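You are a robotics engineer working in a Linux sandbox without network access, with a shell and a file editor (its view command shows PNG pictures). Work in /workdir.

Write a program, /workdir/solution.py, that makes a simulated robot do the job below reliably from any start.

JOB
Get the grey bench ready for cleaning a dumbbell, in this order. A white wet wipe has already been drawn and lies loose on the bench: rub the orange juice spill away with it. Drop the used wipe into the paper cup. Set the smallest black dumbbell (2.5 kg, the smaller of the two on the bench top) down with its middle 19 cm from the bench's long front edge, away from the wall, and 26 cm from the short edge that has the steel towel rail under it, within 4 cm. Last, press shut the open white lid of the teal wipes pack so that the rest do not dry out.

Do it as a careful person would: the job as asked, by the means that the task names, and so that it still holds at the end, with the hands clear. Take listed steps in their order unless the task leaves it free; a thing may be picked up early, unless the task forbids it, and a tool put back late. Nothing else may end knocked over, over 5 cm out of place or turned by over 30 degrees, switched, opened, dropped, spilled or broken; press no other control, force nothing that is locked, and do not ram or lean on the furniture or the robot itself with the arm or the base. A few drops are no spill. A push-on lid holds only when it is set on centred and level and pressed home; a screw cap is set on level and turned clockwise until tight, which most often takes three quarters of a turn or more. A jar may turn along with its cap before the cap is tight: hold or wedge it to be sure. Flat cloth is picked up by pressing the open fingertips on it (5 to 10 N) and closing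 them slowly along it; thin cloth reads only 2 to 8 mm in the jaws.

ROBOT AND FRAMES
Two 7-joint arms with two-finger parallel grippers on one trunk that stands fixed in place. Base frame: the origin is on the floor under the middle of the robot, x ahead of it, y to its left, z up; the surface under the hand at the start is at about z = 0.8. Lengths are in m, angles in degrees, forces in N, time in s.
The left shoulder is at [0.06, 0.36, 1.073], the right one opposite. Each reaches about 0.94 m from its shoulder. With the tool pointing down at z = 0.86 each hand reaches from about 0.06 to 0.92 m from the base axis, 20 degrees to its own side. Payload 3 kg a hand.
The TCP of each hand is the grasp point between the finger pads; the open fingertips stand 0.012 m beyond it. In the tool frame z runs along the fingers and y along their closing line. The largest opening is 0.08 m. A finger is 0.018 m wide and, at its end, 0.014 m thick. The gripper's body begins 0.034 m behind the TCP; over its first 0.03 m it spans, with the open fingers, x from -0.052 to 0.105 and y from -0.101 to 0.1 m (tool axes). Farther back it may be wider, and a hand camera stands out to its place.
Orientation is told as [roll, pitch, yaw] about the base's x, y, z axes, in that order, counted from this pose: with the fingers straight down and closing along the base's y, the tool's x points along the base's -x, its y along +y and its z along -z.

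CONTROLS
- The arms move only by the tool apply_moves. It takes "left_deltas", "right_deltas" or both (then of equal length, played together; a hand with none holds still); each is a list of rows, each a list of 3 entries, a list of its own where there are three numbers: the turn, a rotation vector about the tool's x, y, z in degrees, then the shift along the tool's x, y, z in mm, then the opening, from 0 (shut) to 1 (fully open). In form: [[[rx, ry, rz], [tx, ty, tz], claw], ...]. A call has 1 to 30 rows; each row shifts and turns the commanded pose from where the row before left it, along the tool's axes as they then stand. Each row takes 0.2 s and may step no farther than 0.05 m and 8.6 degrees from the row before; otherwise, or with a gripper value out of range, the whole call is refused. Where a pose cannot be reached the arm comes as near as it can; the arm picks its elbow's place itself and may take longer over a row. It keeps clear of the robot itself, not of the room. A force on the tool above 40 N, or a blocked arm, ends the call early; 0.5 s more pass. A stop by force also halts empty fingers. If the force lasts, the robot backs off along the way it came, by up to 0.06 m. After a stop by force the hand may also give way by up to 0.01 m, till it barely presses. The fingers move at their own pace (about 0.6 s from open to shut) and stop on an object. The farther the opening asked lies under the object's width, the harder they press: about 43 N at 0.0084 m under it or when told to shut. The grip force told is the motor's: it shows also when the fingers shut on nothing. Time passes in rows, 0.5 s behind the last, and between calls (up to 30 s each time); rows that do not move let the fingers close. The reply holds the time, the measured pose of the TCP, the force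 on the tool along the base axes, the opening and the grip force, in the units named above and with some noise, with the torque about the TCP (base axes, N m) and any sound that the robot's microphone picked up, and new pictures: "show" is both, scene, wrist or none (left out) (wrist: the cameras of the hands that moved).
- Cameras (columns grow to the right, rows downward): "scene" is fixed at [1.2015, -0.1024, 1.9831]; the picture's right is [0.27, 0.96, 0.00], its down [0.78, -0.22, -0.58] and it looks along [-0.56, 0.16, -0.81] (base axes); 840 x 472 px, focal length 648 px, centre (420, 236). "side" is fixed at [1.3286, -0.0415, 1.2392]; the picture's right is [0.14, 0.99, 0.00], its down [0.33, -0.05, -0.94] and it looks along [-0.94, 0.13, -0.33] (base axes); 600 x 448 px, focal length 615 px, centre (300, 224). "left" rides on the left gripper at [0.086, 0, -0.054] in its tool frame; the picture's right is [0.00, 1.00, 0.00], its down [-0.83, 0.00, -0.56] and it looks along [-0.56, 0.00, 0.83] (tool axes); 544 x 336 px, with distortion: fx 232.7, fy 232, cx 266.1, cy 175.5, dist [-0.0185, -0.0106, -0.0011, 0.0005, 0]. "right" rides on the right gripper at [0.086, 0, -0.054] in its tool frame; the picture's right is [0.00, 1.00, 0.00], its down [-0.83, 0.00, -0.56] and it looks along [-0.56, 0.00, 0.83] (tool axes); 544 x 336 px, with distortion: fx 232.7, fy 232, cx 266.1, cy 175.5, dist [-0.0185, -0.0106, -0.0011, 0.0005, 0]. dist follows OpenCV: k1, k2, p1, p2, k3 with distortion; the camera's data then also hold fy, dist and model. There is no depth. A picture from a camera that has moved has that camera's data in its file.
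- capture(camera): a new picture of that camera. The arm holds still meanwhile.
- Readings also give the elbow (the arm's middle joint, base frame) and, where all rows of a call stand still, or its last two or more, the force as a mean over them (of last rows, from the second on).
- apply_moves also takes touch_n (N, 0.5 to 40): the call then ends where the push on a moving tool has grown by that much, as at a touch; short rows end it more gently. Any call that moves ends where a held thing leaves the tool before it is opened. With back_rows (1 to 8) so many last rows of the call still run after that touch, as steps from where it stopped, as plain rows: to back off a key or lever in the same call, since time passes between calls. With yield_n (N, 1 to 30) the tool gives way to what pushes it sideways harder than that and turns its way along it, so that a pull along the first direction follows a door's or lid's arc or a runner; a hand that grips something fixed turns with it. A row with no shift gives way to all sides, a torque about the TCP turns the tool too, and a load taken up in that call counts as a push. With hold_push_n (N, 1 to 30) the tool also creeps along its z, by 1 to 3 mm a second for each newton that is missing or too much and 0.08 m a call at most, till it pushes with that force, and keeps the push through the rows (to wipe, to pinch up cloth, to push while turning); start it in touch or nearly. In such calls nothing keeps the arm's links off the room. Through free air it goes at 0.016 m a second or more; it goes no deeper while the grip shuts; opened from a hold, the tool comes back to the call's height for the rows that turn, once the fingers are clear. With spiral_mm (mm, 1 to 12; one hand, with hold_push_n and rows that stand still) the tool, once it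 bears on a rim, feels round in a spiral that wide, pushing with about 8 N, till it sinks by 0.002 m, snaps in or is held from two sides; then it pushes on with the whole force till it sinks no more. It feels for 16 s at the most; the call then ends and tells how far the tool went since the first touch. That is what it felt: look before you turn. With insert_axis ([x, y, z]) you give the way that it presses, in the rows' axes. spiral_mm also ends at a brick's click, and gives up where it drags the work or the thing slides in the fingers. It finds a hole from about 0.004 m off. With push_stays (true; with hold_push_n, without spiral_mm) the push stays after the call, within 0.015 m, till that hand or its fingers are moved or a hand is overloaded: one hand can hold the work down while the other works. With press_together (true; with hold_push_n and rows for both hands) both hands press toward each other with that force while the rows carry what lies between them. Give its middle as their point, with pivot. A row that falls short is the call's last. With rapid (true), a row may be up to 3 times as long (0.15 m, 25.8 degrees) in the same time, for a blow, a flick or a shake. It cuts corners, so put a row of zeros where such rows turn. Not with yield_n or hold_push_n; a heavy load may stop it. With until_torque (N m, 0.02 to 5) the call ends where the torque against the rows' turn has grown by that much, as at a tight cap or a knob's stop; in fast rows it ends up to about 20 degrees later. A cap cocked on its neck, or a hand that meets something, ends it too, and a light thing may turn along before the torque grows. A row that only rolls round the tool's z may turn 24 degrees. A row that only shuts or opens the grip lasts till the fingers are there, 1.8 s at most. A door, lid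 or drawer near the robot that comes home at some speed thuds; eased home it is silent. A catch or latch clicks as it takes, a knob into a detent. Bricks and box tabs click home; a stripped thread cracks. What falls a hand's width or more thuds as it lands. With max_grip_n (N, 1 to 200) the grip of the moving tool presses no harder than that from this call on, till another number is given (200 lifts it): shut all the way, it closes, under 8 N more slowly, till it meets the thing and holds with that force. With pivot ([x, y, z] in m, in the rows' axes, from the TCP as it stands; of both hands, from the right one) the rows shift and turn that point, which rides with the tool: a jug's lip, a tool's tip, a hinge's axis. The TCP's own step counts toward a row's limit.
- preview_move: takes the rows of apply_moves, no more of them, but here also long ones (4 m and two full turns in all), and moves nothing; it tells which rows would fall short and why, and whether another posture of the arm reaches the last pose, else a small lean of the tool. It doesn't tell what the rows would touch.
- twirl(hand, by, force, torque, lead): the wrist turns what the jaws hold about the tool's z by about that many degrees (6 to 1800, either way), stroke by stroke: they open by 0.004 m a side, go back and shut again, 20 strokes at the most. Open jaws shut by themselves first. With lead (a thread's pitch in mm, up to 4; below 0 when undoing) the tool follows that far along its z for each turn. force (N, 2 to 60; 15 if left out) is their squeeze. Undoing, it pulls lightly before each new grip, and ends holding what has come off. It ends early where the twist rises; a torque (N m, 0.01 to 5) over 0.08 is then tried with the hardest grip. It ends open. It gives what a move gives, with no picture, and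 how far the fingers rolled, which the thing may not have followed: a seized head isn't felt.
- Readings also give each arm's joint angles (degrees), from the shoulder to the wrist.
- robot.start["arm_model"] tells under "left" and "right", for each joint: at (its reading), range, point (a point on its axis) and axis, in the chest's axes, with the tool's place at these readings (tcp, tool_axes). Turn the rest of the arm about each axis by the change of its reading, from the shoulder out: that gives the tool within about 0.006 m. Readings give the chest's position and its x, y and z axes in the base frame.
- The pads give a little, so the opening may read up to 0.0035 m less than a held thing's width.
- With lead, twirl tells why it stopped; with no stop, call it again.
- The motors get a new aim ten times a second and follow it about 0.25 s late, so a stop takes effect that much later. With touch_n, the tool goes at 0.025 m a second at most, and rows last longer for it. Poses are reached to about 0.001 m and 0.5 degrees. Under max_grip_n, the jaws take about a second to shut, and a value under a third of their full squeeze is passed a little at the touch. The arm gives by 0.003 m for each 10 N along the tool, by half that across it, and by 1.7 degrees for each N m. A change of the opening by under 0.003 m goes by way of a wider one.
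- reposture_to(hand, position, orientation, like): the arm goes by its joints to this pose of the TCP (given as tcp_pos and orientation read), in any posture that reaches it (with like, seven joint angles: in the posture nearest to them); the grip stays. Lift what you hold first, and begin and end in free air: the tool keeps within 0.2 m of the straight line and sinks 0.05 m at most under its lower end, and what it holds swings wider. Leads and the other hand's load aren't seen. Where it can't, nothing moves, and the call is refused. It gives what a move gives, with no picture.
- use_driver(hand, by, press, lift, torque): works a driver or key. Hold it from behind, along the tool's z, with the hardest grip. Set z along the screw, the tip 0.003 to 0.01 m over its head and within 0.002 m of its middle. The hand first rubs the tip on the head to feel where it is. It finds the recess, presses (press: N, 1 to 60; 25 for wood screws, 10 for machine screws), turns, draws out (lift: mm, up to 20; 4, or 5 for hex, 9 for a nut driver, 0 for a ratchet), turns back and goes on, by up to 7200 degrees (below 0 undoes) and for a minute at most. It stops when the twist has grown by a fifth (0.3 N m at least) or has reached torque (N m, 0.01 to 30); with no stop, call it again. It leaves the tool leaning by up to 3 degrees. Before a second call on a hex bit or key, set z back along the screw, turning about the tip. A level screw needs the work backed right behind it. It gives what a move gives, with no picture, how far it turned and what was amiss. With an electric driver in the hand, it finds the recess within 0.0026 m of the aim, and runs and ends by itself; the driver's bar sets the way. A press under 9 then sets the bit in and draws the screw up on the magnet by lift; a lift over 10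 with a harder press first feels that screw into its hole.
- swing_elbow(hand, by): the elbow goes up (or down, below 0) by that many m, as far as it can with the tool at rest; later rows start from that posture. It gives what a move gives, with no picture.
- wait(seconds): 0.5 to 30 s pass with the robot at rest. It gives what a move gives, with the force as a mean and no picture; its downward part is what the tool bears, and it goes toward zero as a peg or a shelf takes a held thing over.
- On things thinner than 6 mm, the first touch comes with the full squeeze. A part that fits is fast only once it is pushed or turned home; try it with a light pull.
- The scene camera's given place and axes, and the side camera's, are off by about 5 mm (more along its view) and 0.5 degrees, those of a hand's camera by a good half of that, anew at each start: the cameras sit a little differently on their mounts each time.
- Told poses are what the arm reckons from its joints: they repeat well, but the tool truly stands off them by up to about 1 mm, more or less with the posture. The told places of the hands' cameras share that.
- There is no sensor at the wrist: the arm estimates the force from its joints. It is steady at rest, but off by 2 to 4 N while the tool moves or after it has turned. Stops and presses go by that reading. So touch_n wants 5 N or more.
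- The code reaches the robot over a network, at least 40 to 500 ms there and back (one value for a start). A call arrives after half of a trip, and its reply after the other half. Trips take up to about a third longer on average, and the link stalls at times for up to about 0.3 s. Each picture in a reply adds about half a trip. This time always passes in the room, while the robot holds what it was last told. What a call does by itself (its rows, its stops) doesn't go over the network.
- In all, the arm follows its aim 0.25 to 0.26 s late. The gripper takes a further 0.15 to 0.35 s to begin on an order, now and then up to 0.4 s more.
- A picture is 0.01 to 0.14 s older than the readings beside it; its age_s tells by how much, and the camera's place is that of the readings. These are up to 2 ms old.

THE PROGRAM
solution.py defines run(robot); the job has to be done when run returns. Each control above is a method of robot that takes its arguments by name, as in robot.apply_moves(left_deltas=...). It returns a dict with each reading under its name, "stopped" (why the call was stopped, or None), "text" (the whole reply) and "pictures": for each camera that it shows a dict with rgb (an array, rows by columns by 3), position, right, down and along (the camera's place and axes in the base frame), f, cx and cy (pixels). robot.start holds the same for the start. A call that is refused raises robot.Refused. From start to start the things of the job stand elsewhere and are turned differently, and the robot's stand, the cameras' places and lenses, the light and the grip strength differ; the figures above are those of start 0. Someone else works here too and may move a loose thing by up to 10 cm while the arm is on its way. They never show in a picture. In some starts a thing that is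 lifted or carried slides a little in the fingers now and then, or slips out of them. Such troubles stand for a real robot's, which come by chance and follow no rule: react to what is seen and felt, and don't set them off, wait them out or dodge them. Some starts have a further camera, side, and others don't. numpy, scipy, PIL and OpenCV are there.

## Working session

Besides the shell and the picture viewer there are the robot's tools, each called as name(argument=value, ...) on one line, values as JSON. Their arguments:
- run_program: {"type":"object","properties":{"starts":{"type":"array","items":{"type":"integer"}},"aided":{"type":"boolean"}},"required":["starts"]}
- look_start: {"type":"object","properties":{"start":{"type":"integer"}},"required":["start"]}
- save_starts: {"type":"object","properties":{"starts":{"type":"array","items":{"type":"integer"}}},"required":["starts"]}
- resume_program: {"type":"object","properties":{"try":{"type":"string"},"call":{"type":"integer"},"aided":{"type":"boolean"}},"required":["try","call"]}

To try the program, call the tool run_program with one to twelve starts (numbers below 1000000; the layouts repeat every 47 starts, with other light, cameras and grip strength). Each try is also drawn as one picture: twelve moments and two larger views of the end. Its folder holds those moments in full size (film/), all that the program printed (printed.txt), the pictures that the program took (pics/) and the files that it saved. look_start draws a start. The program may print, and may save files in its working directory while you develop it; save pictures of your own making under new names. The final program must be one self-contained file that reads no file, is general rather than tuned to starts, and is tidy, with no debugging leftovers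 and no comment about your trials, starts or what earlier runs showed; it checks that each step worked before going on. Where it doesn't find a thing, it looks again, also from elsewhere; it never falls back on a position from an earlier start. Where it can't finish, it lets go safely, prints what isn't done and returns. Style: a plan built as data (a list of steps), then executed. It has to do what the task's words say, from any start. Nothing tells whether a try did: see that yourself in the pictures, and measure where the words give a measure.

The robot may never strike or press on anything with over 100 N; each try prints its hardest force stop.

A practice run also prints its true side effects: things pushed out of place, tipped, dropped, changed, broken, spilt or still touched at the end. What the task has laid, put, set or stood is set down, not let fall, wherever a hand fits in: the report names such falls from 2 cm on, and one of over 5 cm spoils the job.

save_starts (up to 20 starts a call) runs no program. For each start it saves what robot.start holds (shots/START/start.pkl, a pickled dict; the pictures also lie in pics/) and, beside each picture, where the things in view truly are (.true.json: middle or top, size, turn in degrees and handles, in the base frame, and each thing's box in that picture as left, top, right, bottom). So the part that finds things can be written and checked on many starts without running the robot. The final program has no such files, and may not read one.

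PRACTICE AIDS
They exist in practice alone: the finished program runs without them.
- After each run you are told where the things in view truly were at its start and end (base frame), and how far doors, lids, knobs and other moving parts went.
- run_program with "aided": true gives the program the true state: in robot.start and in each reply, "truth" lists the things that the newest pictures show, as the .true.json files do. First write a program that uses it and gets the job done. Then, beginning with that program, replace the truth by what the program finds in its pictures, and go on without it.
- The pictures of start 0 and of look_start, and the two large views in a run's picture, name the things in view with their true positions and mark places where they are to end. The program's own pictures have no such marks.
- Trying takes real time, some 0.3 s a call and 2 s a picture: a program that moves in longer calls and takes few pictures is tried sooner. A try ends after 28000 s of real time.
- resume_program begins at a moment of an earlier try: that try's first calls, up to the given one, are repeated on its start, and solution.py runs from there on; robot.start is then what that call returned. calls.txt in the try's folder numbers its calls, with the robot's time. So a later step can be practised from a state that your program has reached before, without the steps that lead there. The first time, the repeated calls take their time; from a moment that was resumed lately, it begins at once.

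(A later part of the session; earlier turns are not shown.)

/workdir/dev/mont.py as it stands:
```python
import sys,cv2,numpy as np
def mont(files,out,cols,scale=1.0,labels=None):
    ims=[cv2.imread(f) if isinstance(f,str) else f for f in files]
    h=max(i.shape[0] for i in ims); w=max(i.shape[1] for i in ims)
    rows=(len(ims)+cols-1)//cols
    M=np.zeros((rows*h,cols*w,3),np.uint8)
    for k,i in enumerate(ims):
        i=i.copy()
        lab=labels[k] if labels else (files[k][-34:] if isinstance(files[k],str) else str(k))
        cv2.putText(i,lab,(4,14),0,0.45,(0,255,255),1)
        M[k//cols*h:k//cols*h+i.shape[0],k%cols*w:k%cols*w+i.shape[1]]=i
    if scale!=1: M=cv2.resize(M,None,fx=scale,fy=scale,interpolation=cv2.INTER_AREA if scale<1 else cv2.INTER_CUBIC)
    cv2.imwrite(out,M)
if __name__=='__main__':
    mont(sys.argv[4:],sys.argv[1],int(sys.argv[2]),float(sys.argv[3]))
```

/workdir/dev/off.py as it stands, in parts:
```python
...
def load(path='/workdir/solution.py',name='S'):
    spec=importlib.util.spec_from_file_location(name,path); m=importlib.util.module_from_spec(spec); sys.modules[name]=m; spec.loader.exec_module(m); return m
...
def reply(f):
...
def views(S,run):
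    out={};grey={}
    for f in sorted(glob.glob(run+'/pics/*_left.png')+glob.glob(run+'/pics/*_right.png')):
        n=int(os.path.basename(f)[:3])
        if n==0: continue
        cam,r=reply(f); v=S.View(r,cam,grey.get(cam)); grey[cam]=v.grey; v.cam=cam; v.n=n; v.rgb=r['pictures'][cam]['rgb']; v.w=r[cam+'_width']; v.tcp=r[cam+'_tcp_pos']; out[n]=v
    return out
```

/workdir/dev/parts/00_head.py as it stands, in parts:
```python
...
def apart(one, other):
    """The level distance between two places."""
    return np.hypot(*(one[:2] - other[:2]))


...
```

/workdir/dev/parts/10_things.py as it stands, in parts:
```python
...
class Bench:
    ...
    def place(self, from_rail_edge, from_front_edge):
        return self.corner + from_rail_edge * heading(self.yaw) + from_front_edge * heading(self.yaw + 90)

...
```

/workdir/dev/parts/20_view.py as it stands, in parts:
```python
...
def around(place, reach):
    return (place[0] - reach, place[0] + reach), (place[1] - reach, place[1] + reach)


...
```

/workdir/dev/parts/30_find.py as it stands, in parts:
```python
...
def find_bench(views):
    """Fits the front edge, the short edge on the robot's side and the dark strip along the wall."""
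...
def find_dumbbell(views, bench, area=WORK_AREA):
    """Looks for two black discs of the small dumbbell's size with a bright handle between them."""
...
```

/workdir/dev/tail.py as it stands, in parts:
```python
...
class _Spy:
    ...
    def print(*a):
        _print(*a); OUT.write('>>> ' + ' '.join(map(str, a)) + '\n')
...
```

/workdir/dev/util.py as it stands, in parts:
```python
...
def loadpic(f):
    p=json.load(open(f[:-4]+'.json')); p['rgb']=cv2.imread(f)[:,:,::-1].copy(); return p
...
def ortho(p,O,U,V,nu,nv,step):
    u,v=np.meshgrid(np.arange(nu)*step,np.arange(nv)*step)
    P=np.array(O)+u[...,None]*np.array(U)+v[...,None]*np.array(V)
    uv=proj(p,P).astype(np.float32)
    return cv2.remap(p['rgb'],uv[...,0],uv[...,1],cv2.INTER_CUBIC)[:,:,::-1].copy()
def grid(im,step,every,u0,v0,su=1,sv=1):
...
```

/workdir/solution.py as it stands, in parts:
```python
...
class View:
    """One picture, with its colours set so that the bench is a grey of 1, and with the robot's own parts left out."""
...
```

run_program(starts=[33,40,41,42,43,44,45,46,72,80,500,777])

```text
start 33: the program ran to its end; ended at 142 s after 96 calls; force stops 0; side effects: none; picture: runs/019_start33/film.png
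truly, at the start (base frame, m): drawn wet wipe middle [0.705, -0.006, 0.812], its own corners [[0.672, -0.017, 0.811], [0.715, -0.044, 0.804], [0.737, 0.042, 0.8], [0.653, 0.021, 0.8]], 25% lying open; paper cup middle [0.68, 0.221, 0.856], turned -71.0 degrees; short two and a half kilo dumbbell middle [0.381, -0.086, 0.854], turned 162.0 degrees; cleaning bench top top [1.02, 0.14, 0.8], turned -90.0 degrees; rack wipes pack lid middle [0.44, 0.261, 0.88], turned to 120.1 degrees (shut 0.0, open 150.0); measuring jug middle [0.44, 0.445, 0.872], turned 0.0 degrees; wet wipe middle [0.441, 0.201, 0.834], its own corners [[0.361, 0.219, 0.833], [0.361, 0.183, 0.834], [0.521, 0.183, 0.834], [0.521, 0.219, 0.833]], 40% lying open; wipes pack middle [0.44, 0.201, 0.823], turned -90.0 degrees; sports drink bottle middle [0.72, 0.45, 0.917], turned 0.0 degrees; spray bottle trigger middle [0.88, 0.383, 1.025], turned to -0.0 degrees (shut 0.0, open 20.0)
truly, at the end (base frame, m): drawn wet wipe middle [0.683, 0.222, 0.814], its own corners [[0.652, 0.212, 0.824], [0.703, 0.205, 0.817], [0.707, 0.231, 0.822], [0.659, 0.21, 0.813]], 9% lying open; paper cup middle [0.68, 0.221, 0.856], turned -70.0 degrees; short two and a half kilo dumbbell middle [0.577, -0.05, 0.854], turned 162.0 degrees; cleaning bench top top [1.02, 0.14, 0.8], turned -90.0 degrees; rack wipes pack lid middle [0.44, 0.2, 0.855], turned to -0.0 degrees (shut 0.0, open 150.0); spray bottle trigger middle [0.88, 0.383, 1.025], turned to -0.0 degrees (shut 0.0, open 20.0); sports drink bottle middle [0.72, 0.45, 0.917], turned 0.0 degrees; measuring jug middle [0.44, 0.445, 0.872], turned 0.0 degrees; wet wipe middle [0.441, 0.201, 0.834], its own corners [[0.361, 0.219, 0.833], [0.361, 0.183, 0.834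], [0.521, 0.183, 0.834], [0.521, 0.219, 0.833]], 40% lying open; wipes pack middle [0.44, 0.201, 0.823], turned -90.0 degrees; surface spray bottle middle [0.88, 0.42, 0.935], turned 90.0 degrees
truly, parts that move: rack wipes pack lid turns from 0 (shut) to 150 (open) degrees: 120.1 at the start, -0 to 120.1 on the way, -0 at the end; spray bottle trigger turns from 0 (shut) to 20 (open) degrees: -0 at the start, -0 to -0 on the way, -0 at the end; left bench drawer slides from 0 (shut) to 360 (open) mm: 0 at the start, 0 to 0 on the way, 0 at the end
Done: look over the bench
Done: rub the juice away
Done: drop the wipe into the cup
Done: set the small dumbbell in its place
Done: press the lid shut
Done: see that the dumbbell has stayed in its place
Done: take the hands away

start 40: the program ran to its end; ended at 131 s after 95 calls; force stops 0; side effects: none; picture: runs/019_start40/film.png
truly, at the start (base frame, m): drawn wet wipe middle [0.655, -0.006, 0.812], its own corners [[0.622, -0.017, 0.811], [0.665, -0.044, 0.804], [0.687, 0.042, 0.8], [0.603, 0.021, 0.8]], 25% lying open; paper cup middle [0.424, 0.31, 0.856], turned -90.0 degrees; short two and a half kilo dumbbell middle [0.368, -0.075, 0.854], turned -9.0 degrees; cleaning bench top top [0.97, 0.14, 0.8], turned -90.0 degrees; rack wipes pack lid middle [0.352, 0.22, 0.88], turned to 120.1 degrees (shut 0.0, open 150.0); measuring jug middle [0.39, 0.445, 0.872], turned 0.0 degrees; wet wipe middle [0.353, 0.16, 0.834], its own corners [[0.273, 0.178, 0.833], [0.273, 0.142, 0.834], [0.433, 0.142, 0.834], [0.433, 0.178, 0.833]], 40% lying open; sports drink bottle middle [0.67, 0.45, 0.917], turned 0.0 degrees; wipes pack middle [0.352, 0.16, 0.823], turned -90.0 degrees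; spray bottle trigger middle [0.83, 0.383, 1.025], turned to -0.0 degrees (shut 0.0, open 20.0)
truly, at the end (base frame, m): drawn wet wipe middle [0.429, 0.307, 0.815], its own corners [[0.433, 0.334, 0.82], [0.415, 0.291, 0.805], [0.427, 0.281, 0.835], [0.432, 0.326, 0.824]], 10% lying open; paper cup middle [0.425, 0.307, 0.856], turned -85.0 degrees; short two and a half kilo dumbbell middle [0.534, -0.046, 0.854], turned -9.0 degrees; cleaning bench top top [0.97, 0.14, 0.8], turned -90.0 degrees; rack wipes pack lid middle [0.352, 0.159, 0.855], turned to -0.0 degrees (shut 0.0, open 150.0); sports drink bottle middle [0.67, 0.45, 0.917], turned 0.0 degrees; measuring jug middle [0.39, 0.445, 0.872], turned 0.0 degrees; surface spray bottle middle [0.83, 0.42, 0.935], turned 90.0 degrees; sponge middle [0.8, 0.28, 0.816]
truly, parts that move: rack wipes pack lid turns from 0 (shut) to 150 (open) degrees: 120.1 at the start, -0 to 120.1 on the way, -0 at the end; spray bottle trigger turns from 0 (shut) to 20 (open) degrees: -0 at the start, -0 to -0 on the way, -0 at the end
Done: look over the bench
Done: rub the juice away
Done: drop the wipe into the cup
Done: set the small dumbbell in its place
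Done: press the lid shut
Done: see that the dumbbell has stayed in its place
Done: take the hands away

start 41: the program ran to its end; ended at 137 s after 95 calls; force stops 0; side effects: none; picture: runs/019_start41/film.png
truly, at the start (base frame, m): drawn wet wipe middle [0.655, 0.044, 0.812], its own corners [[0.622, 0.033, 0.811], [0.665, 0.006, 0.804], [0.687, 0.092, 0.8], [0.603, 0.071, 0.8]], 25% lying open; paper cup middle [0.721, 0.191, 0.856], turned -21.0 degrees; short two and a half kilo dumbbell middle [0.32, -0.035, 0.854], turned 169.0 degrees; cleaning bench top top [0.97, 0.19, 0.8], turned -90.0 degrees; rack wipes pack lid middle [0.39, 0.302, 0.88], turned to 120.1 degrees (shut 0.0, open 150.0); spray bottle trigger middle [0.83, 0.433, 1.025], turned to -0.0 degrees (shut 0.0, open 20.0); sports drink bottle middle [0.67, 0.5, 0.917], turned 0.0 degrees; measuring jug middle [0.39, 0.495, 0.872], turned 0.0 degrees; surface spray bottle middle [0.83, 0.47, 0.935], turned 90.0 degrees; wet wipe middle [0.391, 0.242, 0.834], its own corners [[0.311, 0.26, 0.833], [0.311, 0.224, 0.834], [0.471, 0.224, 0.834], [0.471, 0.26, 0.833]], 40% lying open
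truly, at the end (base frame, m): drawn wet wipe middle [0.722, 0.19, 0.812], its own corners [[0.707, 0.215, 0.822], [0.72, 0.178, 0.805], [0.732, 0.174, 0.83], [0.727, 0.217, 0.805]], 8% lying open; paper cup middle [0.721, 0.191, 0.856], turned -21.0 degrees; short two and a half kilo dumbbell middle [0.507, -0.002, 0.854], turned 169.0 degrees; cleaning bench top top [0.97, 0.19, 0.8], turned -90.0 degrees; rack wipes pack lid middle [0.39, 0.241, 0.855], turned to -0.0 degrees (shut 0.0, open 150.0); spray bottle trigger middle [0.83, 0.433, 1.025], turned to -0.0 degrees (shut 0.0, open 20.0); sports drink bottle middle [0.67, 0.5, 0.917], turned 0.0 degrees; wet wipe middle [0.391, 0.242, 0.834], its own corners [[0.311, 0.26, 0.833], [0.311, 0.224, 0.834], [0.471, 0.224, 0.834], [0.471, 0.26, 0.833]], 40% lying open; surface spray bottle middle [0.83, 0.47, 0.935], turned 90.0 degrees; measuring jug middle [0.39, 0.495, 0.872], turned 0.0 degrees; wipes pack middle [0.39, 0.242, 0.823], turned -90.0 degrees; sponge middle [0.8, 0.33, 0.816]
truly, parts that move: rack wipes pack lid turns from 0 (shut) to 150 (open) degrees: 120.1 at the start, -0 to 120.1 on the way, -0 at the end; spray bottle trigger turns from 0 (shut) to 20 (open) degrees: -0 at the start, -0 to -0 on the way, -0 at the end; left bench drawer slides from 0 (shut) to 360 (open) mm: 0 at the start, 0 to 0 on the way, 0 at the end
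Done: look over the bench
Done: rub the juice away
Done: drop the wipe into the cup
Done: set the small dumbbell in its place
Done: press the lid shut
Done: see that the dumbbell has stayed in its place
Done: take the hands away

start 42: the program ran to its end; ended at 175 s after 110 calls; force stops 0; side effects: none; picture: runs/019_start42/film.png
truly, at the start (base frame, m): drawn wet wipe middle [0.705, -0.006, 0.812], its own corners [[0.672, -0.017, 0.811], [0.715, -0.044, 0.804], [0.737, 0.042, 0.8], [0.653, 0.021, 0.8]], 25% lying open; paper cup middle [0.672, 0.234, 0.856], turned -71.0 degrees; short two and a half kilo dumbbell middle [0.448, -0.102, 0.854], turned -168.0 degrees; cleaning bench top top [1.02, 0.14, 0.8], turned -90.0 degrees; rack wipes pack lid middle [0.44, 0.256, 0.88], turned to 120.1 degrees (shut 0.0, open 150.0); measuring jug middle [0.44, 0.445, 0.872], turned 0.0 degrees; sports drink bottle middle [0.72, 0.45, 0.917], turned 0.0 degrees; wet wipe middle [0.441, 0.196, 0.834], its own corners [[0.361, 0.214, 0.833], [0.361, 0.178, 0.834], [0.521, 0.178, 0.834], [0.52, 0.214, 0.833]], 40% lying open; wipes pack middle [0.44, 0.196, 0.823], turned -90.0 degrees; spray bottle trigger middle [0.88, 0.383, 1.025], turned to -0.0 degrees (shut 0.0, open 20.0)
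truly, at the end (base frame, m): drawn wet wipe middle [0.675, 0.236, 0.813], its own corners [[0.648, 0.224, 0.821], [0.684, 0.208, 0.814], [0.672, 0.245, 0.805], [0.645, 0.229, 0.811]], 9% lying open; paper cup middle [0.671, 0.234, 0.856], turned -70.0 degrees; short two and a half kilo dumbbell middle [0.585, -0.049, 0.854], turned -166.0 degrees; cleaning bench top top [1.02, 0.14, 0.8], turned -90.0 degrees; rack wipes pack lid middle [0.44, 0.195, 0.855], turned to -0.0 degrees (shut 0.0, open 150.0); spray bottle trigger middle [0.88, 0.383, 1.025], turned to -0.0 degrees (shut 0.0, open 20.0); sports drink bottle middle [0.72, 0.45, 0.917], turned 0.0 degrees; measuring jug middle [0.44, 0.445, 0.872], turned 0.0 degrees; wet wipe middle [0.441, 0.196, 0.834], its own corners [[0.361, 0.214, 0.833], [0.361, 0.178, 0.834], [0.521, 0.178, 0.834], [0.521, 0.214, 0.833]], 40% lying open; wipes pack middle [0.44, 0.196, 0.823], turned -90.0 degrees; surface spray bottle middle [0.88, 0.42, 0.935], turned 90.0 degrees
truly, parts that move: rack wipes pack lid turns from 0 (shut) to 150 (open) degrees: 120.1 at the start, -0 to 120.1 on the way, -0 at the end; spray bottle trigger turns from 0 (shut) to 20 (open) degrees: -0 at the start, -0 to -0 on the way, -0 at the end; left bench drawer slides from 0 (shut) to 360 (open) mm: 0 at the start, 0 to 0 on the way, 0 at the end
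Done: look over the bench
Done: rub the juice away
Done: drop the wipe into the cup
Done: set the small dumbbell in its place
Done: press the lid shut
Done: see that the dumbbell has stayed in its place
Done: take the hands away

start 43: the program ran to its end; ended at 133 s after 98 calls; force stops 0; side effects: none; picture: runs/019_start43/film.png
truly, at the start (base frame, m): drawn wet wipe middle [0.655, -0.006, 0.812], its own corners [[0.622, -0.017, 0.811], [0.665, -0.044, 0.804], [0.687, 0.042, 0.8], [0.603, 0.021, 0.8]], 25% lying open; paper cup middle [0.549, 0.374, 0.856], turned -86.0 degrees; short two and a half kilo dumbbell middle [0.366, -0.078, 0.854], turned -3.0 degrees; cleaning bench top top [0.97, 0.14, 0.8], turned -90.0 degrees; rack wipes pack lid middle [0.39, 0.268, 0.88], turned to 120.1 degrees (shut 0.0, open 150.0); measuring jug middle [0.39, 0.445, 0.872], turned 0.0 degrees; wet wipe middle [0.391, 0.208, 0.834], its own corners [[0.311, 0.226, 0.833], [0.311, 0.19, 0.834], [0.471, 0.19, 0.834], [0.471, 0.226, 0.833]], 43% lying open; wipes pack middle [0.39, 0.208, 0.823], turned -90.0 degrees; sports drink bottle middle [0.67, 0.45, 0.917], turned 0.0 degrees; spray bottle trigger middle [0.83, 0.383, 1.025], turned to -0.0 degrees (shut 0.0, open 20.0)
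truly, at the end (base frame, m): drawn wet wipe middle [0.56, 0.371, 0.816], its own corners [[0.552, 0.345, 0.82], [0.575, 0.359, 0.823], [0.568, 0.398, 0.838], [0.564, 0.356, 0.805]], 9% lying open; paper cup middle [0.549, 0.373, 0.856], turned -86.0 degrees; short two and a half kilo dumbbell middle [0.53, -0.049, 0.854], turned -3.0 degrees; cleaning bench top top [0.97, 0.14, 0.8], turned -90.0 degrees; rack wipes pack lid middle [0.39, 0.206, 0.855], turned to -0.0 degrees (shut 0.0, open 150.0); spray bottle trigger middle [0.83, 0.383, 1.025], turned to -0.0 degrees (shut 0.0, open 20.0); sports drink bottle middle [0.67, 0.45, 0.917], turned 0.0 degrees; measuring jug middle [0.39, 0.445, 0.872], turned 0.0 degrees; surface spray bottle middle [0.83, 0.42, 0.935], turned 90.0 degrees; wet wipe middle [0.39, 0.207, 0.834], its own corners [[0.31, 0.225, 0.833], [0.31, 0.189, 0.834], [0.47, 0.189, 0.834], [0.47, 0.225, 0.833]], 40% lying open; wipes pack middle [0.39, 0.207, 0.823], turned -90.0 degrees; sponge middle [0.8, 0.28, 0.816]
truly, parts that move: rack wipes pack lid turns from 0 (shut) to 150 (open) degrees: 120.1 at the start, -0 to 120.1 on the way, -0 at the end; spray bottle trigger turns from 0 (shut) to 20 (open) degrees: -0 at the start, -0 to -0 on the way, -0 at the end
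Done: look over the bench
Done: rub the juice away
Done: drop the wipe into the cup
Done: set the small dumbbell in its place
Done: press the lid shut
Done: see that the dumbbell has stayed in its place
Done: take the hands away

start 44: the program ran to its end; ended at 138 s after 100 calls; force stops 0; side effects: none; picture: runs/019_start44/film.png
truly, at the start (base frame, m): drawn wet wipe middle [0.755, -0.006, 0.812], its own corners [[0.722, -0.017, 0.811], [0.765, -0.044, 0.804], [0.787, 0.042, 0.8], [0.703, 0.021, 0.8]], 25% lying open; paper cup middle [0.719, 0.258, 0.856], turned -28.0 degrees; short two and a half kilo dumbbell middle [0.466, -0.11, 0.854], turned -134.0 degrees; cleaning bench top top [1.07, 0.14, 0.8], turned -90.0 degrees; rack wipes pack lid middle [0.49, 0.255, 0.88], turned to 120.1 degrees (shut 0.0, open 150.0); measuring jug middle [0.49, 0.445, 0.872], turned 0.0 degrees; sports drink bottle middle [0.77, 0.45, 0.917], turned 0.0 degrees; wet wipe middle [0.491, 0.195, 0.834], its own corners [[0.411, 0.213, 0.833], [0.411, 0.177, 0.834], [0.571, 0.177, 0.834], [0.571, 0.213, 0.833]], 40% lying open; spray bottle trigger middle [0.93, 0.383, 1.025], turned to -0.0 degrees (shut 0.0, open 20.0); wipes pack middle [0.49, 0.195, 0.823], turned -90.0 degrees
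truly, at the end (base frame, m): drawn wet wipe middle [0.72, 0.256, 0.813], its own corners [[0.695, 0.263, 0.82], [0.72, 0.241, 0.805], [0.745, 0.266, 0.845], [0.71, 0.275, 0.814]], 9% lying open; paper cup middle [0.719, 0.258, 0.856], turned -27.0 degrees; short two and a half kilo dumbbell middle [0.629, -0.056, 0.854], turned -134.0 degrees; cleaning bench top top [1.07, 0.14, 0.8], turned -90.0 degrees; rack wipes pack lid middle [0.489, 0.193, 0.855], turned to -0.0 degrees (shut 0.0, open 150.0); measuring jug middle [0.49, 0.445, 0.872], turned 0.0 degrees; sports drink bottle middle [0.77, 0.45, 0.917], turned 0.0 degrees; wet wipe middle [0.49, 0.194, 0.834], its own corners [[0.41, 0.212, 0.833], [0.41, 0.176, 0.834], [0.57, 0.177, 0.834], [0.57, 0.213, 0.833]], 41% lying open; spray bottle trigger middle [0.93, 0.383, 1.025], turned to -0.0 degrees (shut 0.0, open 20.0); wipes pack middle [0.489, 0.195, 0.823], turned -90.0 degrees
truly, parts that move: rack wipes pack lid turns from 0 (shut) to 150 (open) degrees: 120.1 at the start, -0 to 120.1 on the way, -0 at the end; spray bottle trigger turns from 0 (shut) to 20 (open) degrees: -0 at the start, -0 to -0 on the way, -0 at the end; left bench drawer slides from 0 (shut) to 360 (open) mm: 0 at the start, 0 to 0 on the way, 0 at the end
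Done: look over the bench
Done: rub the juice away
Done: drop the wipe into the cup
Done: set the small dumbbell in its place
Done: press the lid shut
Done: see that the dumbbell has stayed in its place
Done: take the hands away

start 45: the program ran to its end; ended at 135 s after 96 calls; force stops 0; side effects: none; picture: runs/019_start45/film.png
truly, at the start (base frame, m): drawn wet wipe middle [0.755, -0.006, 0.812], its own corners [[0.722, -0.017, 0.811], [0.765, -0.044, 0.804], [0.787, 0.042, 0.8], [0.703, 0.021, 0.8]], 25% lying open; paper cup middle [0.779, 0.181, 0.856], turned 18.0 degrees; short two and a half kilo dumbbell middle [0.446, -0.086, 0.854], turned -4.0 degrees; cleaning bench top top [1.07, 0.14, 0.8], turned -90.0 degrees; rack wipes pack lid middle [0.49, 0.258, 0.88], turned to 120.1 degrees (shut 0.0, open 150.0); sports drink bottle middle [0.77, 0.45, 0.917], turned 0.0 degrees; measuring jug middle [0.49, 0.445, 0.872], turned 0.0 degrees; spray bottle trigger middle [0.93, 0.383, 1.025], turned to -0.0 degrees (shut 0.0, open 20.0); wet wipe middle [0.491, 0.198, 0.834], its own corners [[0.411, 0.216, 0.833], [0.411, 0.18, 0.834], [0.571, 0.18, 0.834], [0.571, 0.216, 0.833]], 40% lying open; wipes pack middle [0.49, 0.198, 0.823], turned -90.0 degrees
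truly, at the end (base frame, m): drawn wet wipe middle [0.781, 0.18, 0.812], its own corners [[0.75, 0.182, 0.823], [0.789, 0.173, 0.805], [0.804, 0.181, 0.824], [0.768, 0.204, 0.805]], 9% lying open; paper cup middle [0.779, 0.181, 0.856], turned 18.0 degrees; short two and a half kilo dumbbell middle [0.631, -0.049, 0.854], turned -4.0 degrees; cleaning bench top top [1.07, 0.14, 0.8], turned -90.0 degrees; rack wipes pack lid middle [0.49, 0.197, 0.855], turned to -0.0 degrees (shut 0.0, open 150.0); measuring jug middle [0.49, 0.445, 0.872], turned 0.0 degrees; sports drink bottle middle [0.77, 0.45, 0.917], turned 0.0 degrees; wet wipe middle [0.491, 0.198, 0.834], its own corners [[0.411, 0.216, 0.833], [0.411, 0.18, 0.834], [0.571, 0.18, 0.834], [0.571, 0.216, 0.833]], 40% lying open; spray bottle trigger middle [0.93, 0.383, 1.025], turned to -0.0 degrees (shut 0.0, open 20.0); wipes pack middle [0.49, 0.198, 0.823], turned -90.0 degrees
truly, parts that move: rack wipes pack lid turns from 0 (shut) to 150 (open) degrees: 120.1 at the start, -0 to 120.1 on the way, -0 at the end; spray bottle trigger turns from 0 (shut) to 20 (open) degrees: -0 at the start, -0 to -0 on the way, -0 at the end; left bench drawer slides from 0 (shut) to 360 (open) mm: 0 at the start, 0 to 0 on the way, 0 at the end
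Done: look over the bench
Done: rub the juice away
Done: drop the wipe into the cup
Done: set the small dumbbell in its place
Done: press the lid shut
Done: see that the dumbbell has stayed in its place
Done: take the hands away

start 46: the program ran to its end; ended at 147 s after 104 calls; force stops 0; side effects: none; picture: runs/019_start46/film.png
truly, at the start (base frame, m): drawn wet wipe middle [0.705, 0.044, 0.812], its own corners [[0.672, 0.033, 0.811], [0.715, 0.006, 0.804], [0.737, 0.092, 0.8], [0.653, 0.071, 0.8]], 25% lying open; paper cup middle [0.647, 0.358, 0.856], turned -88.0 degrees; short two and a half kilo dumbbell middle [0.431, -0.103, 0.854], turned 15.0 degrees; cleaning bench top top [1.02, 0.19, 0.8], turned -90.0 degrees; rack wipes pack lid middle [0.44, 0.318, 0.88], turned to 120.1 degrees (shut 0.0, open 150.0); measuring jug middle [0.44, 0.495, 0.872], turned 0.0 degrees; sports drink bottle middle [0.72, 0.5, 0.917], turned 0.0 degrees; spray bottle trigger middle [0.88, 0.433, 1.025], turned to -0.0 degrees (shut 0.0, open 20.0); wet wipe middle [0.441, 0.258, 0.834], its own corners [[0.361, 0.276, 0.833], [0.361, 0.24, 0.834], [0.521, 0.24, 0.834], [0.521, 0.276, 0.833]], 43% lying open; wipes pack middle [0.44, 0.258, 0.823], turned -90.0 degrees
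truly, at the end (base frame, m): drawn wet wipe middle [0.648, 0.36, 0.814], its own corners [[0.626, 0.339, 0.825], [0.668, 0.352, 0.805], [0.665, 0.369, 0.825], [0.625, 0.341, 0.807]], 11% lying open; paper cup middle [0.647, 0.358, 0.856], turned -88.0 degrees; short two and a half kilo dumbbell middle [0.576, 0.003, 0.854], turned 15.0 degrees; cleaning bench top top [1.02, 0.19, 0.8], turned -90.0 degrees; rack wipes pack lid middle [0.44, 0.257, 0.855], turned to -0.0 degrees (shut 0.0, open 150.0); spray bottle trigger middle [0.88, 0.433, 1.025], turned to -0.0 degrees (shut 0.0, open 20.0); sports drink bottle middle [0.72, 0.5, 0.917], turned 0.0 degrees; wet wipe middle [0.441, 0.258, 0.834], its own corners [[0.361, 0.276, 0.833], [0.361, 0.24, 0.834], [0.521, 0.24, 0.834], [0.521, 0.276, 0.833]], 42% lying open; wipes pack middle [0.44, 0.258, 0.823], turned -90.0 degrees; measuring jug middle [0.44, 0.495, 0.872], turned 0.0 degrees
truly, parts that move: rack wipes pack lid turns from 0 (shut) to 150 (open) degrees: 120.1 at the start, -0 to 120.1 on the way, -0 at the end; spray bottle trigger turns from 0 (shut) to 20 (open) degrees: -0 at the start, -0 to -0 on the way, -0 at the end; left bench drawer slides from 0 (shut) to 360 (open) mm: 0 at the start, 0 to 0 on the way, 0 at the end
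Done: look over the bench
Done: rub the juice away
Done: drop the wipe into the cup
Done: set the small dumbbell in its place
Done: press the lid shut
Done: see that the dumbbell has stayed in its place
Done: take the hands away

start 72: the program ran to its end; ended at 134 s after 96 calls; force stops 0; side effects: none; picture: runs/019_start72/film.png
truly, at the start (base frame, m): drawn wet wipe middle [0.655, -0.006, 0.812], its own corners [[0.622, -0.017, 0.811], [0.665, -0.044, 0.804], [0.687, 0.042, 0.8], [0.603, 0.021, 0.8]], 25% lying open; paper cup middle [0.76, 0.057, 0.856], turned 125.0 degrees; short two and a half kilo dumbbell middle [0.36, -0.075, 0.854], turned -11.0 degrees; cleaning bench top top [0.97, 0.14, 0.8], turned -90.0 degrees; rack wipes pack lid middle [0.39, 0.27, 0.88], turned to 120.1 degrees (shut 0.0, open 150.0); spray bottle trigger middle [0.83, 0.383, 1.025], turned to -0.0 degrees (shut 0.0, open 20.0); sports drink bottle middle [0.67, 0.45, 0.917], turned 0.0 degrees; wet wipe middle [0.391, 0.21, 0.834], its own corners [[0.311, 0.228, 0.833], [0.311, 0.192, 0.834], [0.471, 0.192, 0.834], [0.471, 0.228, 0.833]], 40% lying open; measuring jug middle [0.39, 0.445, 0.872], turned 0.0 degrees; wipes pack middle [0.39, 0.21, 0.823], turned -90.0 degrees
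truly, at the end (base frame, m): drawn wet wipe middle [0.763, 0.059, 0.813], its own corners [[0.732, 0.052, 0.815], [0.784, 0.049, 0.805], [0.782, 0.066, 0.836], [0.746, 0.069, 0.806]], 9% lying open; paper cup middle [0.76, 0.057, 0.856], turned 125.0 degrees; short two and a half kilo dumbbell middle [0.525, -0.048, 0.854], turned -11.0 degrees; cleaning bench top top [0.97, 0.14, 0.8], turned -90.0 degrees; rack wipes pack lid middle [0.39, 0.209, 0.855], turned to -0.0 degrees (shut 0.0, open 150.0); spray bottle trigger middle [0.83, 0.383, 1.025], turned to -0.0 degrees (shut 0.0, open 20.0); sports drink bottle middle [0.67, 0.45, 0.917], turned 0.0 degrees; measuring jug middle [0.39, 0.445, 0.872], turned 0.0 degrees; surface spray bottle middle [0.83, 0.42, 0.935], turned 90.0 degrees; wet wipe middle [0.391, 0.21, 0.834], its own corners [[0.311, 0.228, 0.833], [0.311, 0.192, 0.834], [0.471, 0.192, 0.834], [0.471, 0.228, 0.833]], 40% lying open; wipes pack middle [0.39, 0.21, 0.823], turned -90.0 degrees; sponge middle [0.8, 0.28, 0.816]
truly, parts that move: rack wipes pack lid turns from 0 (shut) to 150 (open) degrees: 120.1 at the start, -0 to 120.1 on the way, -0 at the end; spray bottle trigger turns from 0 (shut) to 20 (open) degrees: -0 at the start, -0 to -0 on the way, -0 at the end; left bench drawer slides from 0 (shut) to 360 (open) mm: 0 at the start, 0 to 0 on the way, 0 at the end
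Done: look over the bench
Done: rub the juice away
Done: drop the wipe into the cup
Done: set the small dumbbell in its place
Done: press the lid shut
Done: see that the dumbbell has stayed in its place
Done: take the hands away

start 80: the program ran to its end; ended at 146 s after 98 calls; force stops 0; side effects: none; picture: runs/019_start80/film.png
truly, at the start (base frame, m): drawn wet wipe middle [0.705, -0.006, 0.812], its own corners [[0.672, -0.017, 0.811], [0.715, -0.044, 0.804], [0.737, 0.042, 0.8], [0.653, 0.021, 0.8]], 25% lying open; paper cup middle [0.68, 0.221, 0.856], turned -71.0 degrees; short two and a half kilo dumbbell middle [0.381, -0.086, 0.854], turned 162.0 degrees; cleaning bench top top [1.02, 0.14, 0.8], turned -90.0 degrees; rack wipes pack lid middle [0.44, 0.261, 0.88], turned to 120.1 degrees (shut 0.0, open 150.0); wet wipe middle [0.441, 0.201, 0.834], its own corners [[0.361, 0.219, 0.833], [0.361, 0.183, 0.834], [0.521, 0.183, 0.834], [0.521, 0.219, 0.833]], 40% lying open; measuring jug middle [0.44, 0.445, 0.872], turned 0.0 degrees; wipes pack middle [0.44, 0.201, 0.823], turned -90.0 degrees; sports drink bottle middle [0.72, 0.45, 0.917], turned 0.0 degrees; spray bottle trigger middle [0.88, 0.383, 1.025], turned to -0.0 degrees (shut 0.0, open 20.0)
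truly, at the end (base frame, m): drawn wet wipe middle [0.683, 0.224, 0.813], its own corners [[0.655, 0.208, 0.816], [0.702, 0.224, 0.806], [0.691, 0.239, 0.833], [0.665, 0.23, 0.805]], 8% lying open; paper cup middle [0.68, 0.221, 0.856], turned -71.0 degrees; short two and a half kilo dumbbell middle [0.579, -0.037, 0.854], turned 162.0 degrees; cleaning bench top top [1.02, 0.14, 0.8], turned -90.0 degrees; rack wipes pack lid middle [0.44, 0.2, 0.855], turned to -0.0 degrees (shut 0.0, open 150.0); spray bottle trigger middle [0.88, 0.383, 1.025], turned to -0.0 degrees (shut 0.0, open 20.0); sports drink bottle middle [0.72, 0.45, 0.917], turned 0.0 degrees; measuring jug middle [0.44, 0.445, 0.872], turned 0.0 degrees; wet wipe middle [0.441, 0.201, 0.834], its own corners [[0.361, 0.219, 0.833], [0.361, 0.183, 0.834], [0.521, 0.183, 0.834], [0.521, 0.219, 0.833]], 40% lying open; wipes pack middle [0.44, 0.201, 0.823], turned -90.0 degrees; surface spray bottle middle [0.88, 0.42, 0.935], turned 90.0 degrees
truly, parts that move: rack wipes pack lid turns from 0 (shut) to 150 (open) degrees: 120.1 at the start, -0 to 120.1 on the way, -0 at the end; spray bottle trigger turns from 0 (shut) to 20 (open) degrees: -0 at the start, -0 to -0 on the way, -0 at the end; left bench drawer slides from 0 (shut) to 360 (open) mm: 0 at the start, 0 to 0 on the way, 0 at the end
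Done: look over the bench
Done: rub the juice away
Done: drop the wipe into the cup
Done: set the small dumbbell in its place
Done: press the lid shut
Done: see that the dumbbell has stayed in its place
Done: take the hands away

start 500: the program ran to its end; ended at 141 s after 102 calls; force stops 0; side effects: none; picture: runs/019_start500/film.png
truly, at the start (base frame, m): drawn wet wipe middle [0.755, -0.006, 0.812], its own corners [[0.722, -0.017, 0.811], [0.765, -0.044, 0.804], [0.787, 0.042, 0.8], [0.703, 0.021, 0.8]], 25% lying open; paper cup middle [0.728, 0.199, 0.856], turned -14.0 degrees; short two and a half kilo dumbbell middle [0.46, -0.132, 0.854], turned 95.0 degrees; cleaning bench top top [1.07, 0.14, 0.8], turned -90.0 degrees; rack wipes pack lid middle [0.49, 0.257, 0.88], turned to 120.1 degrees (shut 0.0, open 150.0); measuring jug middle [0.49, 0.445, 0.872], turned 0.0 degrees; wet wipe middle [0.491, 0.197, 0.834], its own corners [[0.411, 0.215, 0.833], [0.411, 0.179, 0.834], [0.571, 0.179, 0.834], [0.571, 0.215, 0.833]], 40% lying open; wipes pack middle [0.49, 0.197, 0.823], turned -90.0 degrees
truly, at the end (base frame, m): drawn wet wipe middle [0.73, 0.199, 0.813], its own corners [[0.7, 0.192, 0.819], [0.734, 0.185, 0.805], [0.738, 0.212, 0.828], [0.703, 0.209, 0.808]], 10% lying open; paper cup middle [0.728, 0.199, 0.856], turned -14.0 degrees; short two and a half kilo dumbbell middle [0.633, -0.047, 0.854], turned 95.0 degrees; cleaning bench top top [1.07, 0.14, 0.8], turned -90.0 degrees; rack wipes pack lid middle [0.49, 0.196, 0.855], turned to -0.0 degrees (shut 0.0, open 150.0); measuring jug middle [0.49, 0.445, 0.872], turned 0.0 degrees; sports drink bottle middle [0.77, 0.45, 0.917], turned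 0.0 degrees; wet wipe middle [0.491, 0.197, 0.834], its own corners [[0.411, 0.215, 0.833], [0.411, 0.179, 0.834], [0.571, 0.179, 0.834], [0.571, 0.215, 0.833]], 40% lying open; spray bottle trigger middle [0.93, 0.383, 1.025], turned to -0.0 degrees (shut 0.0, open 20.0); wipes pack middle [0.49, 0.197, 0.823], turned -90.0 degrees
truly, parts that move: rack wipes pack lid turns from 0 (shut) to 150 (open) degrees: 120.1 at the start, -0 to 120.1 on the way, -0 at the end; spray bottle trigger turns from 0 (shut) to 20 (open) degrees: -0 at the start, -0 to -0 on the way, -0 at the end; left bench drawer slides from 0 (shut) to 360 (open) mm: 0 at the start, 0 to 0 on the way, 0 at the end
Done: look over the bench
Done: rub the juice away
Done: drop the wipe into the cup
Done: set the small dumbbell in its place
Done: press the lid shut
Done: see that the dumbbell has stayed in its place
Done: take the hands away

start 777: the program ran to its end; ended at 157 s after 101 calls; force stops 0; side effects: none; picture: runs/019_start777/film.png
truly, at the start (base frame, m): drawn wet wipe middle [0.655, -0.006, 0.812], its own corners [[0.622, -0.017, 0.811], [0.665, -0.044, 0.804], [0.687, 0.042, 0.8], [0.603, 0.021, 0.8]], 25% lying open; paper cup middle [0.76, 0.057, 0.856], turned 125.0 degrees; short two and a half kilo dumbbell middle [0.36, -0.075, 0.854], turned -11.0 degrees; cleaning bench top top [0.97, 0.14, 0.8], turned -90.0 degrees; rack wipes pack lid middle [0.39, 0.27, 0.88], turned to 120.1 degrees (shut 0.0, open 150.0); measuring jug middle [0.39, 0.445, 0.872], turned 0.0 degrees; sports drink bottle middle [0.67, 0.45, 0.917], turned 0.0 degrees; wet wipe middle [0.391, 0.21, 0.834], its own corners [[0.311, 0.228, 0.833], [0.311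, 0.192, 0.834], [0.471, 0.192, 0.834], [0.47, 0.228, 0.833]], 40% lying open; wipes pack middle [0.39, 0.21, 0.823], turned -90.0 degrees; spray bottle trigger middle [0.83, 0.383, 1.025], turned to -0.0 degrees (shut 0.0, open 20.0)
truly, at the end (base frame, m): drawn wet wipe middle [0.76, 0.058, 0.814], its own corners [[0.734, 0.067, 0.823], [0.776, 0.042, 0.805], [0.779, 0.062, 0.828], [0.741, 0.063, 0.805]], 10% lying open; paper cup middle [0.76, 0.057, 0.856], turned 125.0 degrees; short two and a half kilo dumbbell middle [0.529, -0.049, 0.854], turned -11.0 degrees; cleaning bench top top [0.97, 0.14, 0.8], turned -90.0 degrees; rack wipes pack lid middle [0.39, 0.209, 0.855], turned to -0.0 degrees (shut 0.0, open 150.0); spray bottle trigger middle [0.83, 0.383, 1.025], turned to -0.0 degrees (shut 0.0, open 20.0); sports drink bottle middle [0.67, 0.45, 0.917], turned 0.0 degrees; measuring jug middle [0.39, 0.445, 0.872], turned 0.0 degrees; surface spray bottle middle [0.83, 0.42, 0.935], turned 90.0 degrees; wet wipe middle [0.39, 0.21, 0.834], its own corners [[0.31, 0.228, 0.833], [0.31, 0.192, 0.834], [0.47, 0.192, 0.834], [0.47, 0.228, 0.833]], 40% lying open; wipes pack middle [0.39, 0.21, 0.823], turned -90.0 degrees; sponge middle [0.8, 0.28, 0.816]
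truly, parts that move: rack wipes pack lid turns from 0 (shut) to 150 (open) degrees: 120.1 at the start, -0 to 120.1 on the way, -0 at the end; spray bottle trigger turns from 0 (shut) to 20 (open) degrees: -0 at the start, -0 to -0 on the way, -0 at the end; left bench drawer slides from 0 (shut) to 360 (open) mm: 0 at the start, 0 to 0 on the way, 0 at the end
Done: look over the bench
Done: rub the juice away
Done: drop the wipe into the cup
Done: set the small dumbbell in its place
Done: press the lid shut
Done: see that the dumbbell has stayed in its place
Done: take the hands away
```

```bash
cd /workdir; python3 - <<'EOF'
import numpy as np
d={33:((.577,-.05),(1.02,.14)),40:((.534,-.046),(.97,.14)),41:((.507,-.002),(.97,.19)),42:((.585,-.049),(1.02,.14)),43:((.53,-.049),(.97,.14)),44:((.629,-.056),(1.07,.14)),45:((.631,-.049),(1.07,.14)),46:((.576,.003),(1.02,.19)),72:((.525,-.048),(.97,.14)),80:((.579,-.037),(1.02,.14)),500:((.633,-.047),(1.07,.14)),777:((.529,-.049),(.97,.14))}
print({k:round(1000*np.linalg.norm(np.array(p)-(np.array(b)+[-.44,-.19]))) for k,(p,b) in d.items()})
EOF
cat > dev/t28.py <<'EOF'
from off import *
S=load()
for run in sys.argv[1:]:
    V=views(S,run);ns=sorted(V);b=S.find_bench([V[n] for n in ns[:4]]);goal=b.place(.26,.19)
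    print(run,'goal',goal[:2].round(3),[(n,(1000*(f.middle-goal)[:2]).round().tolist()) for n in ns[8:] if V[n].cam=='right' for f in [S.find_dumbbell([V[n]],b,S.around(goal,.2))] if f and S.apart(f.middle,goal)<.05])
EOF
python3 dev/t28.py runs/019_start{41,80,44,72}
cat > dev/juice2.py <<'EOF'
import sys,glob,cv2
sys.path.insert(0,'dev')
from mont import mont
ims=[];lab=[]
for run in sys.argv[2:]:
    left=sorted(glob.glob(run+'/pics/*_left.png'))[1:]
    for f in left[4:7]: ims.append(cv2.imread(f)[:170,130:410]);lab.append(f[9:].replace('/pics',''))
mont(ims,sys.argv[1],6,1.0,lab)
EOF
python3 dev/juice2.py view/jc7.png runs/019_start{33,40,41,42,43,44,45,46,72,80,500,777}
```

```text
{33: 3, 40: 6, 41: 23, 42: 5, 43: 1, 44: 6, 45: 1, 46: 5, 72: 5, 80: 13, 500: 4, 777: 1}
runs/019_start41 goal [0.503 0.003] [(90, [6.0, -10.0]), (114, [8.0, -5.0])]
runs/019_start80 goal [ 0.581 -0.04 ] [(95, [-2.0, 1.0]), (119, [-2.0, 2.0])]
runs/019_start44 goal [ 0.627 -0.053] [(96, [-1.0, -3.0]), (120, [-1.0, -4.0])]
runs/019_start72 goal [ 0.529 -0.048] [(90, [-5.0, 2.0]), (114, [-3.0, 3.0])]
```

View /workdir/view/jc7.png

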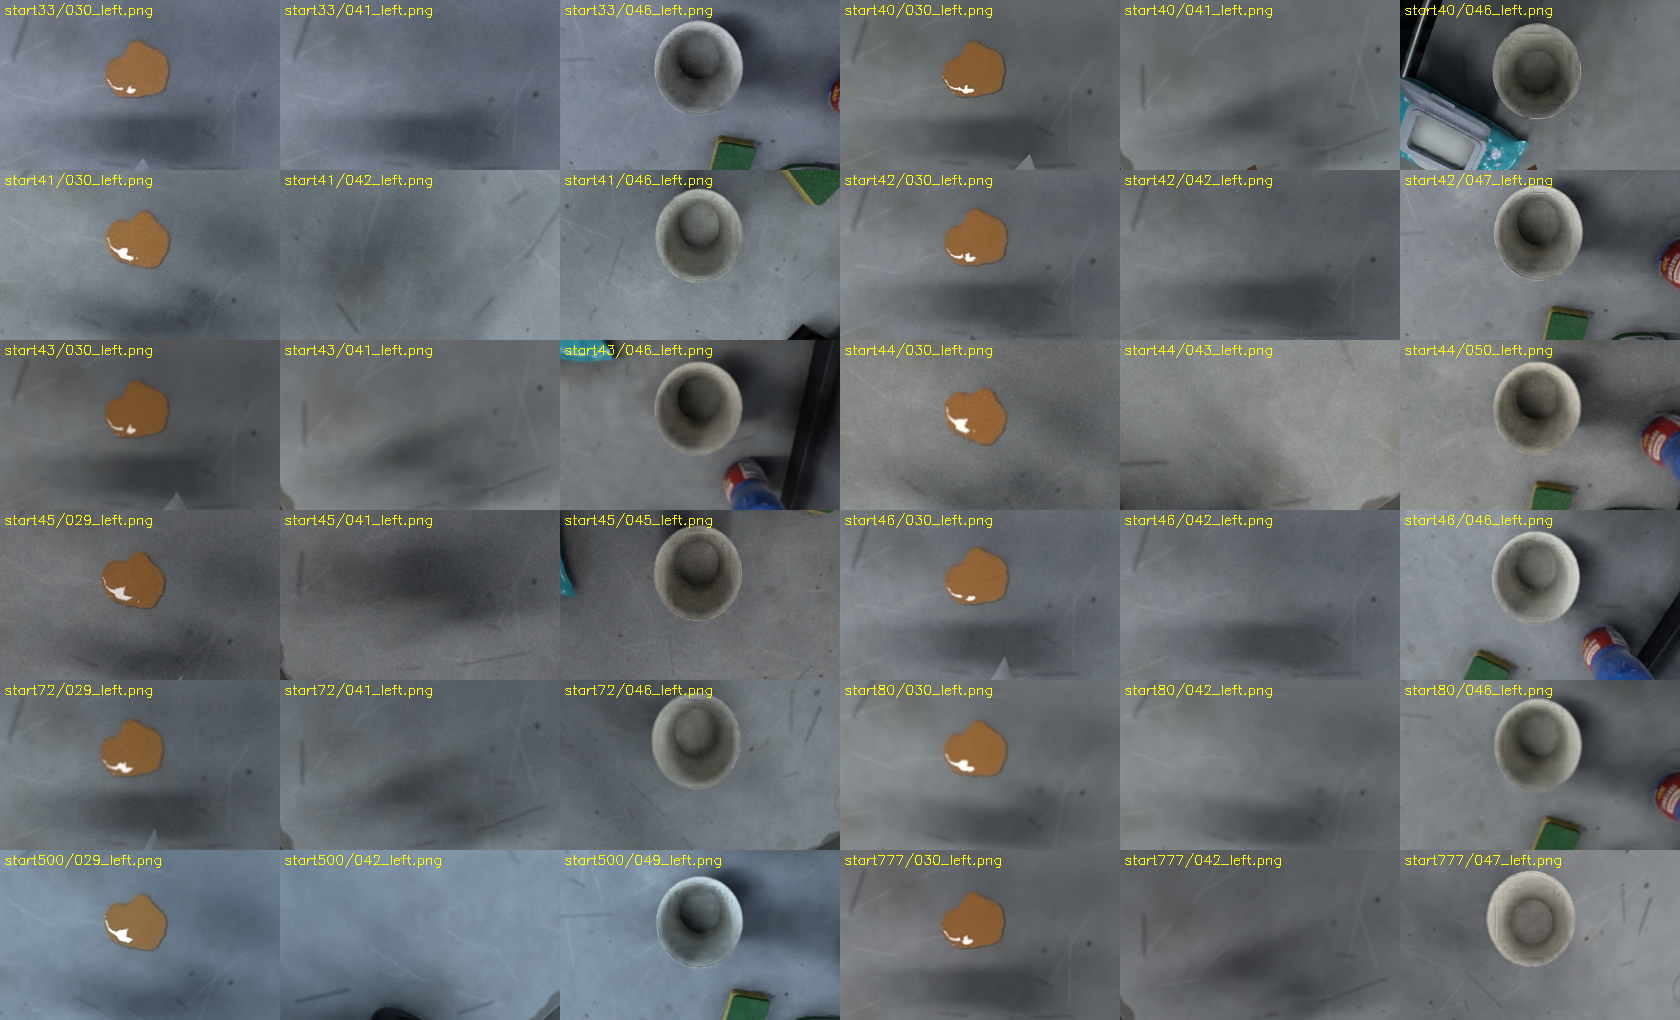

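```bash
cd /workdir && cat > dev/t29.py <<'EOF'
from off import *
from mont import mont
S=load(sys.argv[1],'S') 
def true_corner(c): return np.array([min((.27,.32,.37,.42),key=lambda x:abs(x-c[0]-.004)),min((-.29,-.24,-.19),key=lambda y:abs(y-c[1]))])
out=[]
for run in sorted(glob.glob('runs/01[234589]_*')):
    fs=[f for f in sorted(glob.glob(run+'/pics/*_left.png')+glob.glob(run+'/pics/*_right.png')) if not os.path.basename(f).startswith('000')][:4]
    W=[];g={}
    for f in fs:
        cam,r=reply(f);r[cam+'_width']=.008;v=S.View(r,cam,g.get(cam));g[cam]=v.grey;W.append(v)
    b=S.find_bench(W);t=true_corner(b.corner)
    out.append((run[5:],(1000*(b.corner[:2]-t)).round(),b.yaw,round(b.width,3),(1000*(b.place(.26,.19)[:2]-t-[.26,.19])).round()))
out.sort(key=lambda o:-np.hypot(*o[4]))
for o in out[:8]: print(*o)
E=np.array([o[4] for o in out]);print(len(out),'goal err mean',E.mean(0),'sd',E.std(0),'width',np.percentile([o[3] for o in out],[0,50,100]))
EOF
python3 dev/t29.py /workdir/solution.py; python3 - <<'EOF'
import sys;sys.path.insert(0,'dev')
from util import *
from mont import mont
ims=[]
for run in('runs/019_start41','runs/019_start80'):
    for f in sorted(glob.glob(run+'/pics/*_left.png')+glob.glob(run+'/pics/*_right.png'))[2:6]:
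        im=ortho(loadpic(f),[.15,-.32,.8],[0,1,0],[1,0,0],450,240,.002); ims.append(grid((255*(im/255.)**.7).astype(np.uint8),.002,.1,-.32,.15))
mont(ims,'view/b41.png',4,1.0)
EOF
```

```text
014_start112 [-1. 50.] 0.5 0.767 [-2. 53.]
012_start65 [-6. 54.] -0.75 0.773 [-4. 51.]
019_start41 [-27.   3.] 0.0 0.765 [-27.   3.]
015_start28 [-5. 11.] -0.25 0.757 [-4. 10.]
019_start40 [ 5. 10.] -0.25 0.761 [5. 9.]
013_start5 [1. 7.] 0.5 0.755 [-1. 10.]
019_start80 [ 1. 10.] 0.0 0.76 [ 1. 10.]
013_start4 [-1.  8.] 0.25 0.756 [-1.  9.]
56 goal err mean [-0.6071  3.3929] sd [ 4.2957 10.1677] width [0.754 0.764 0.773]
```

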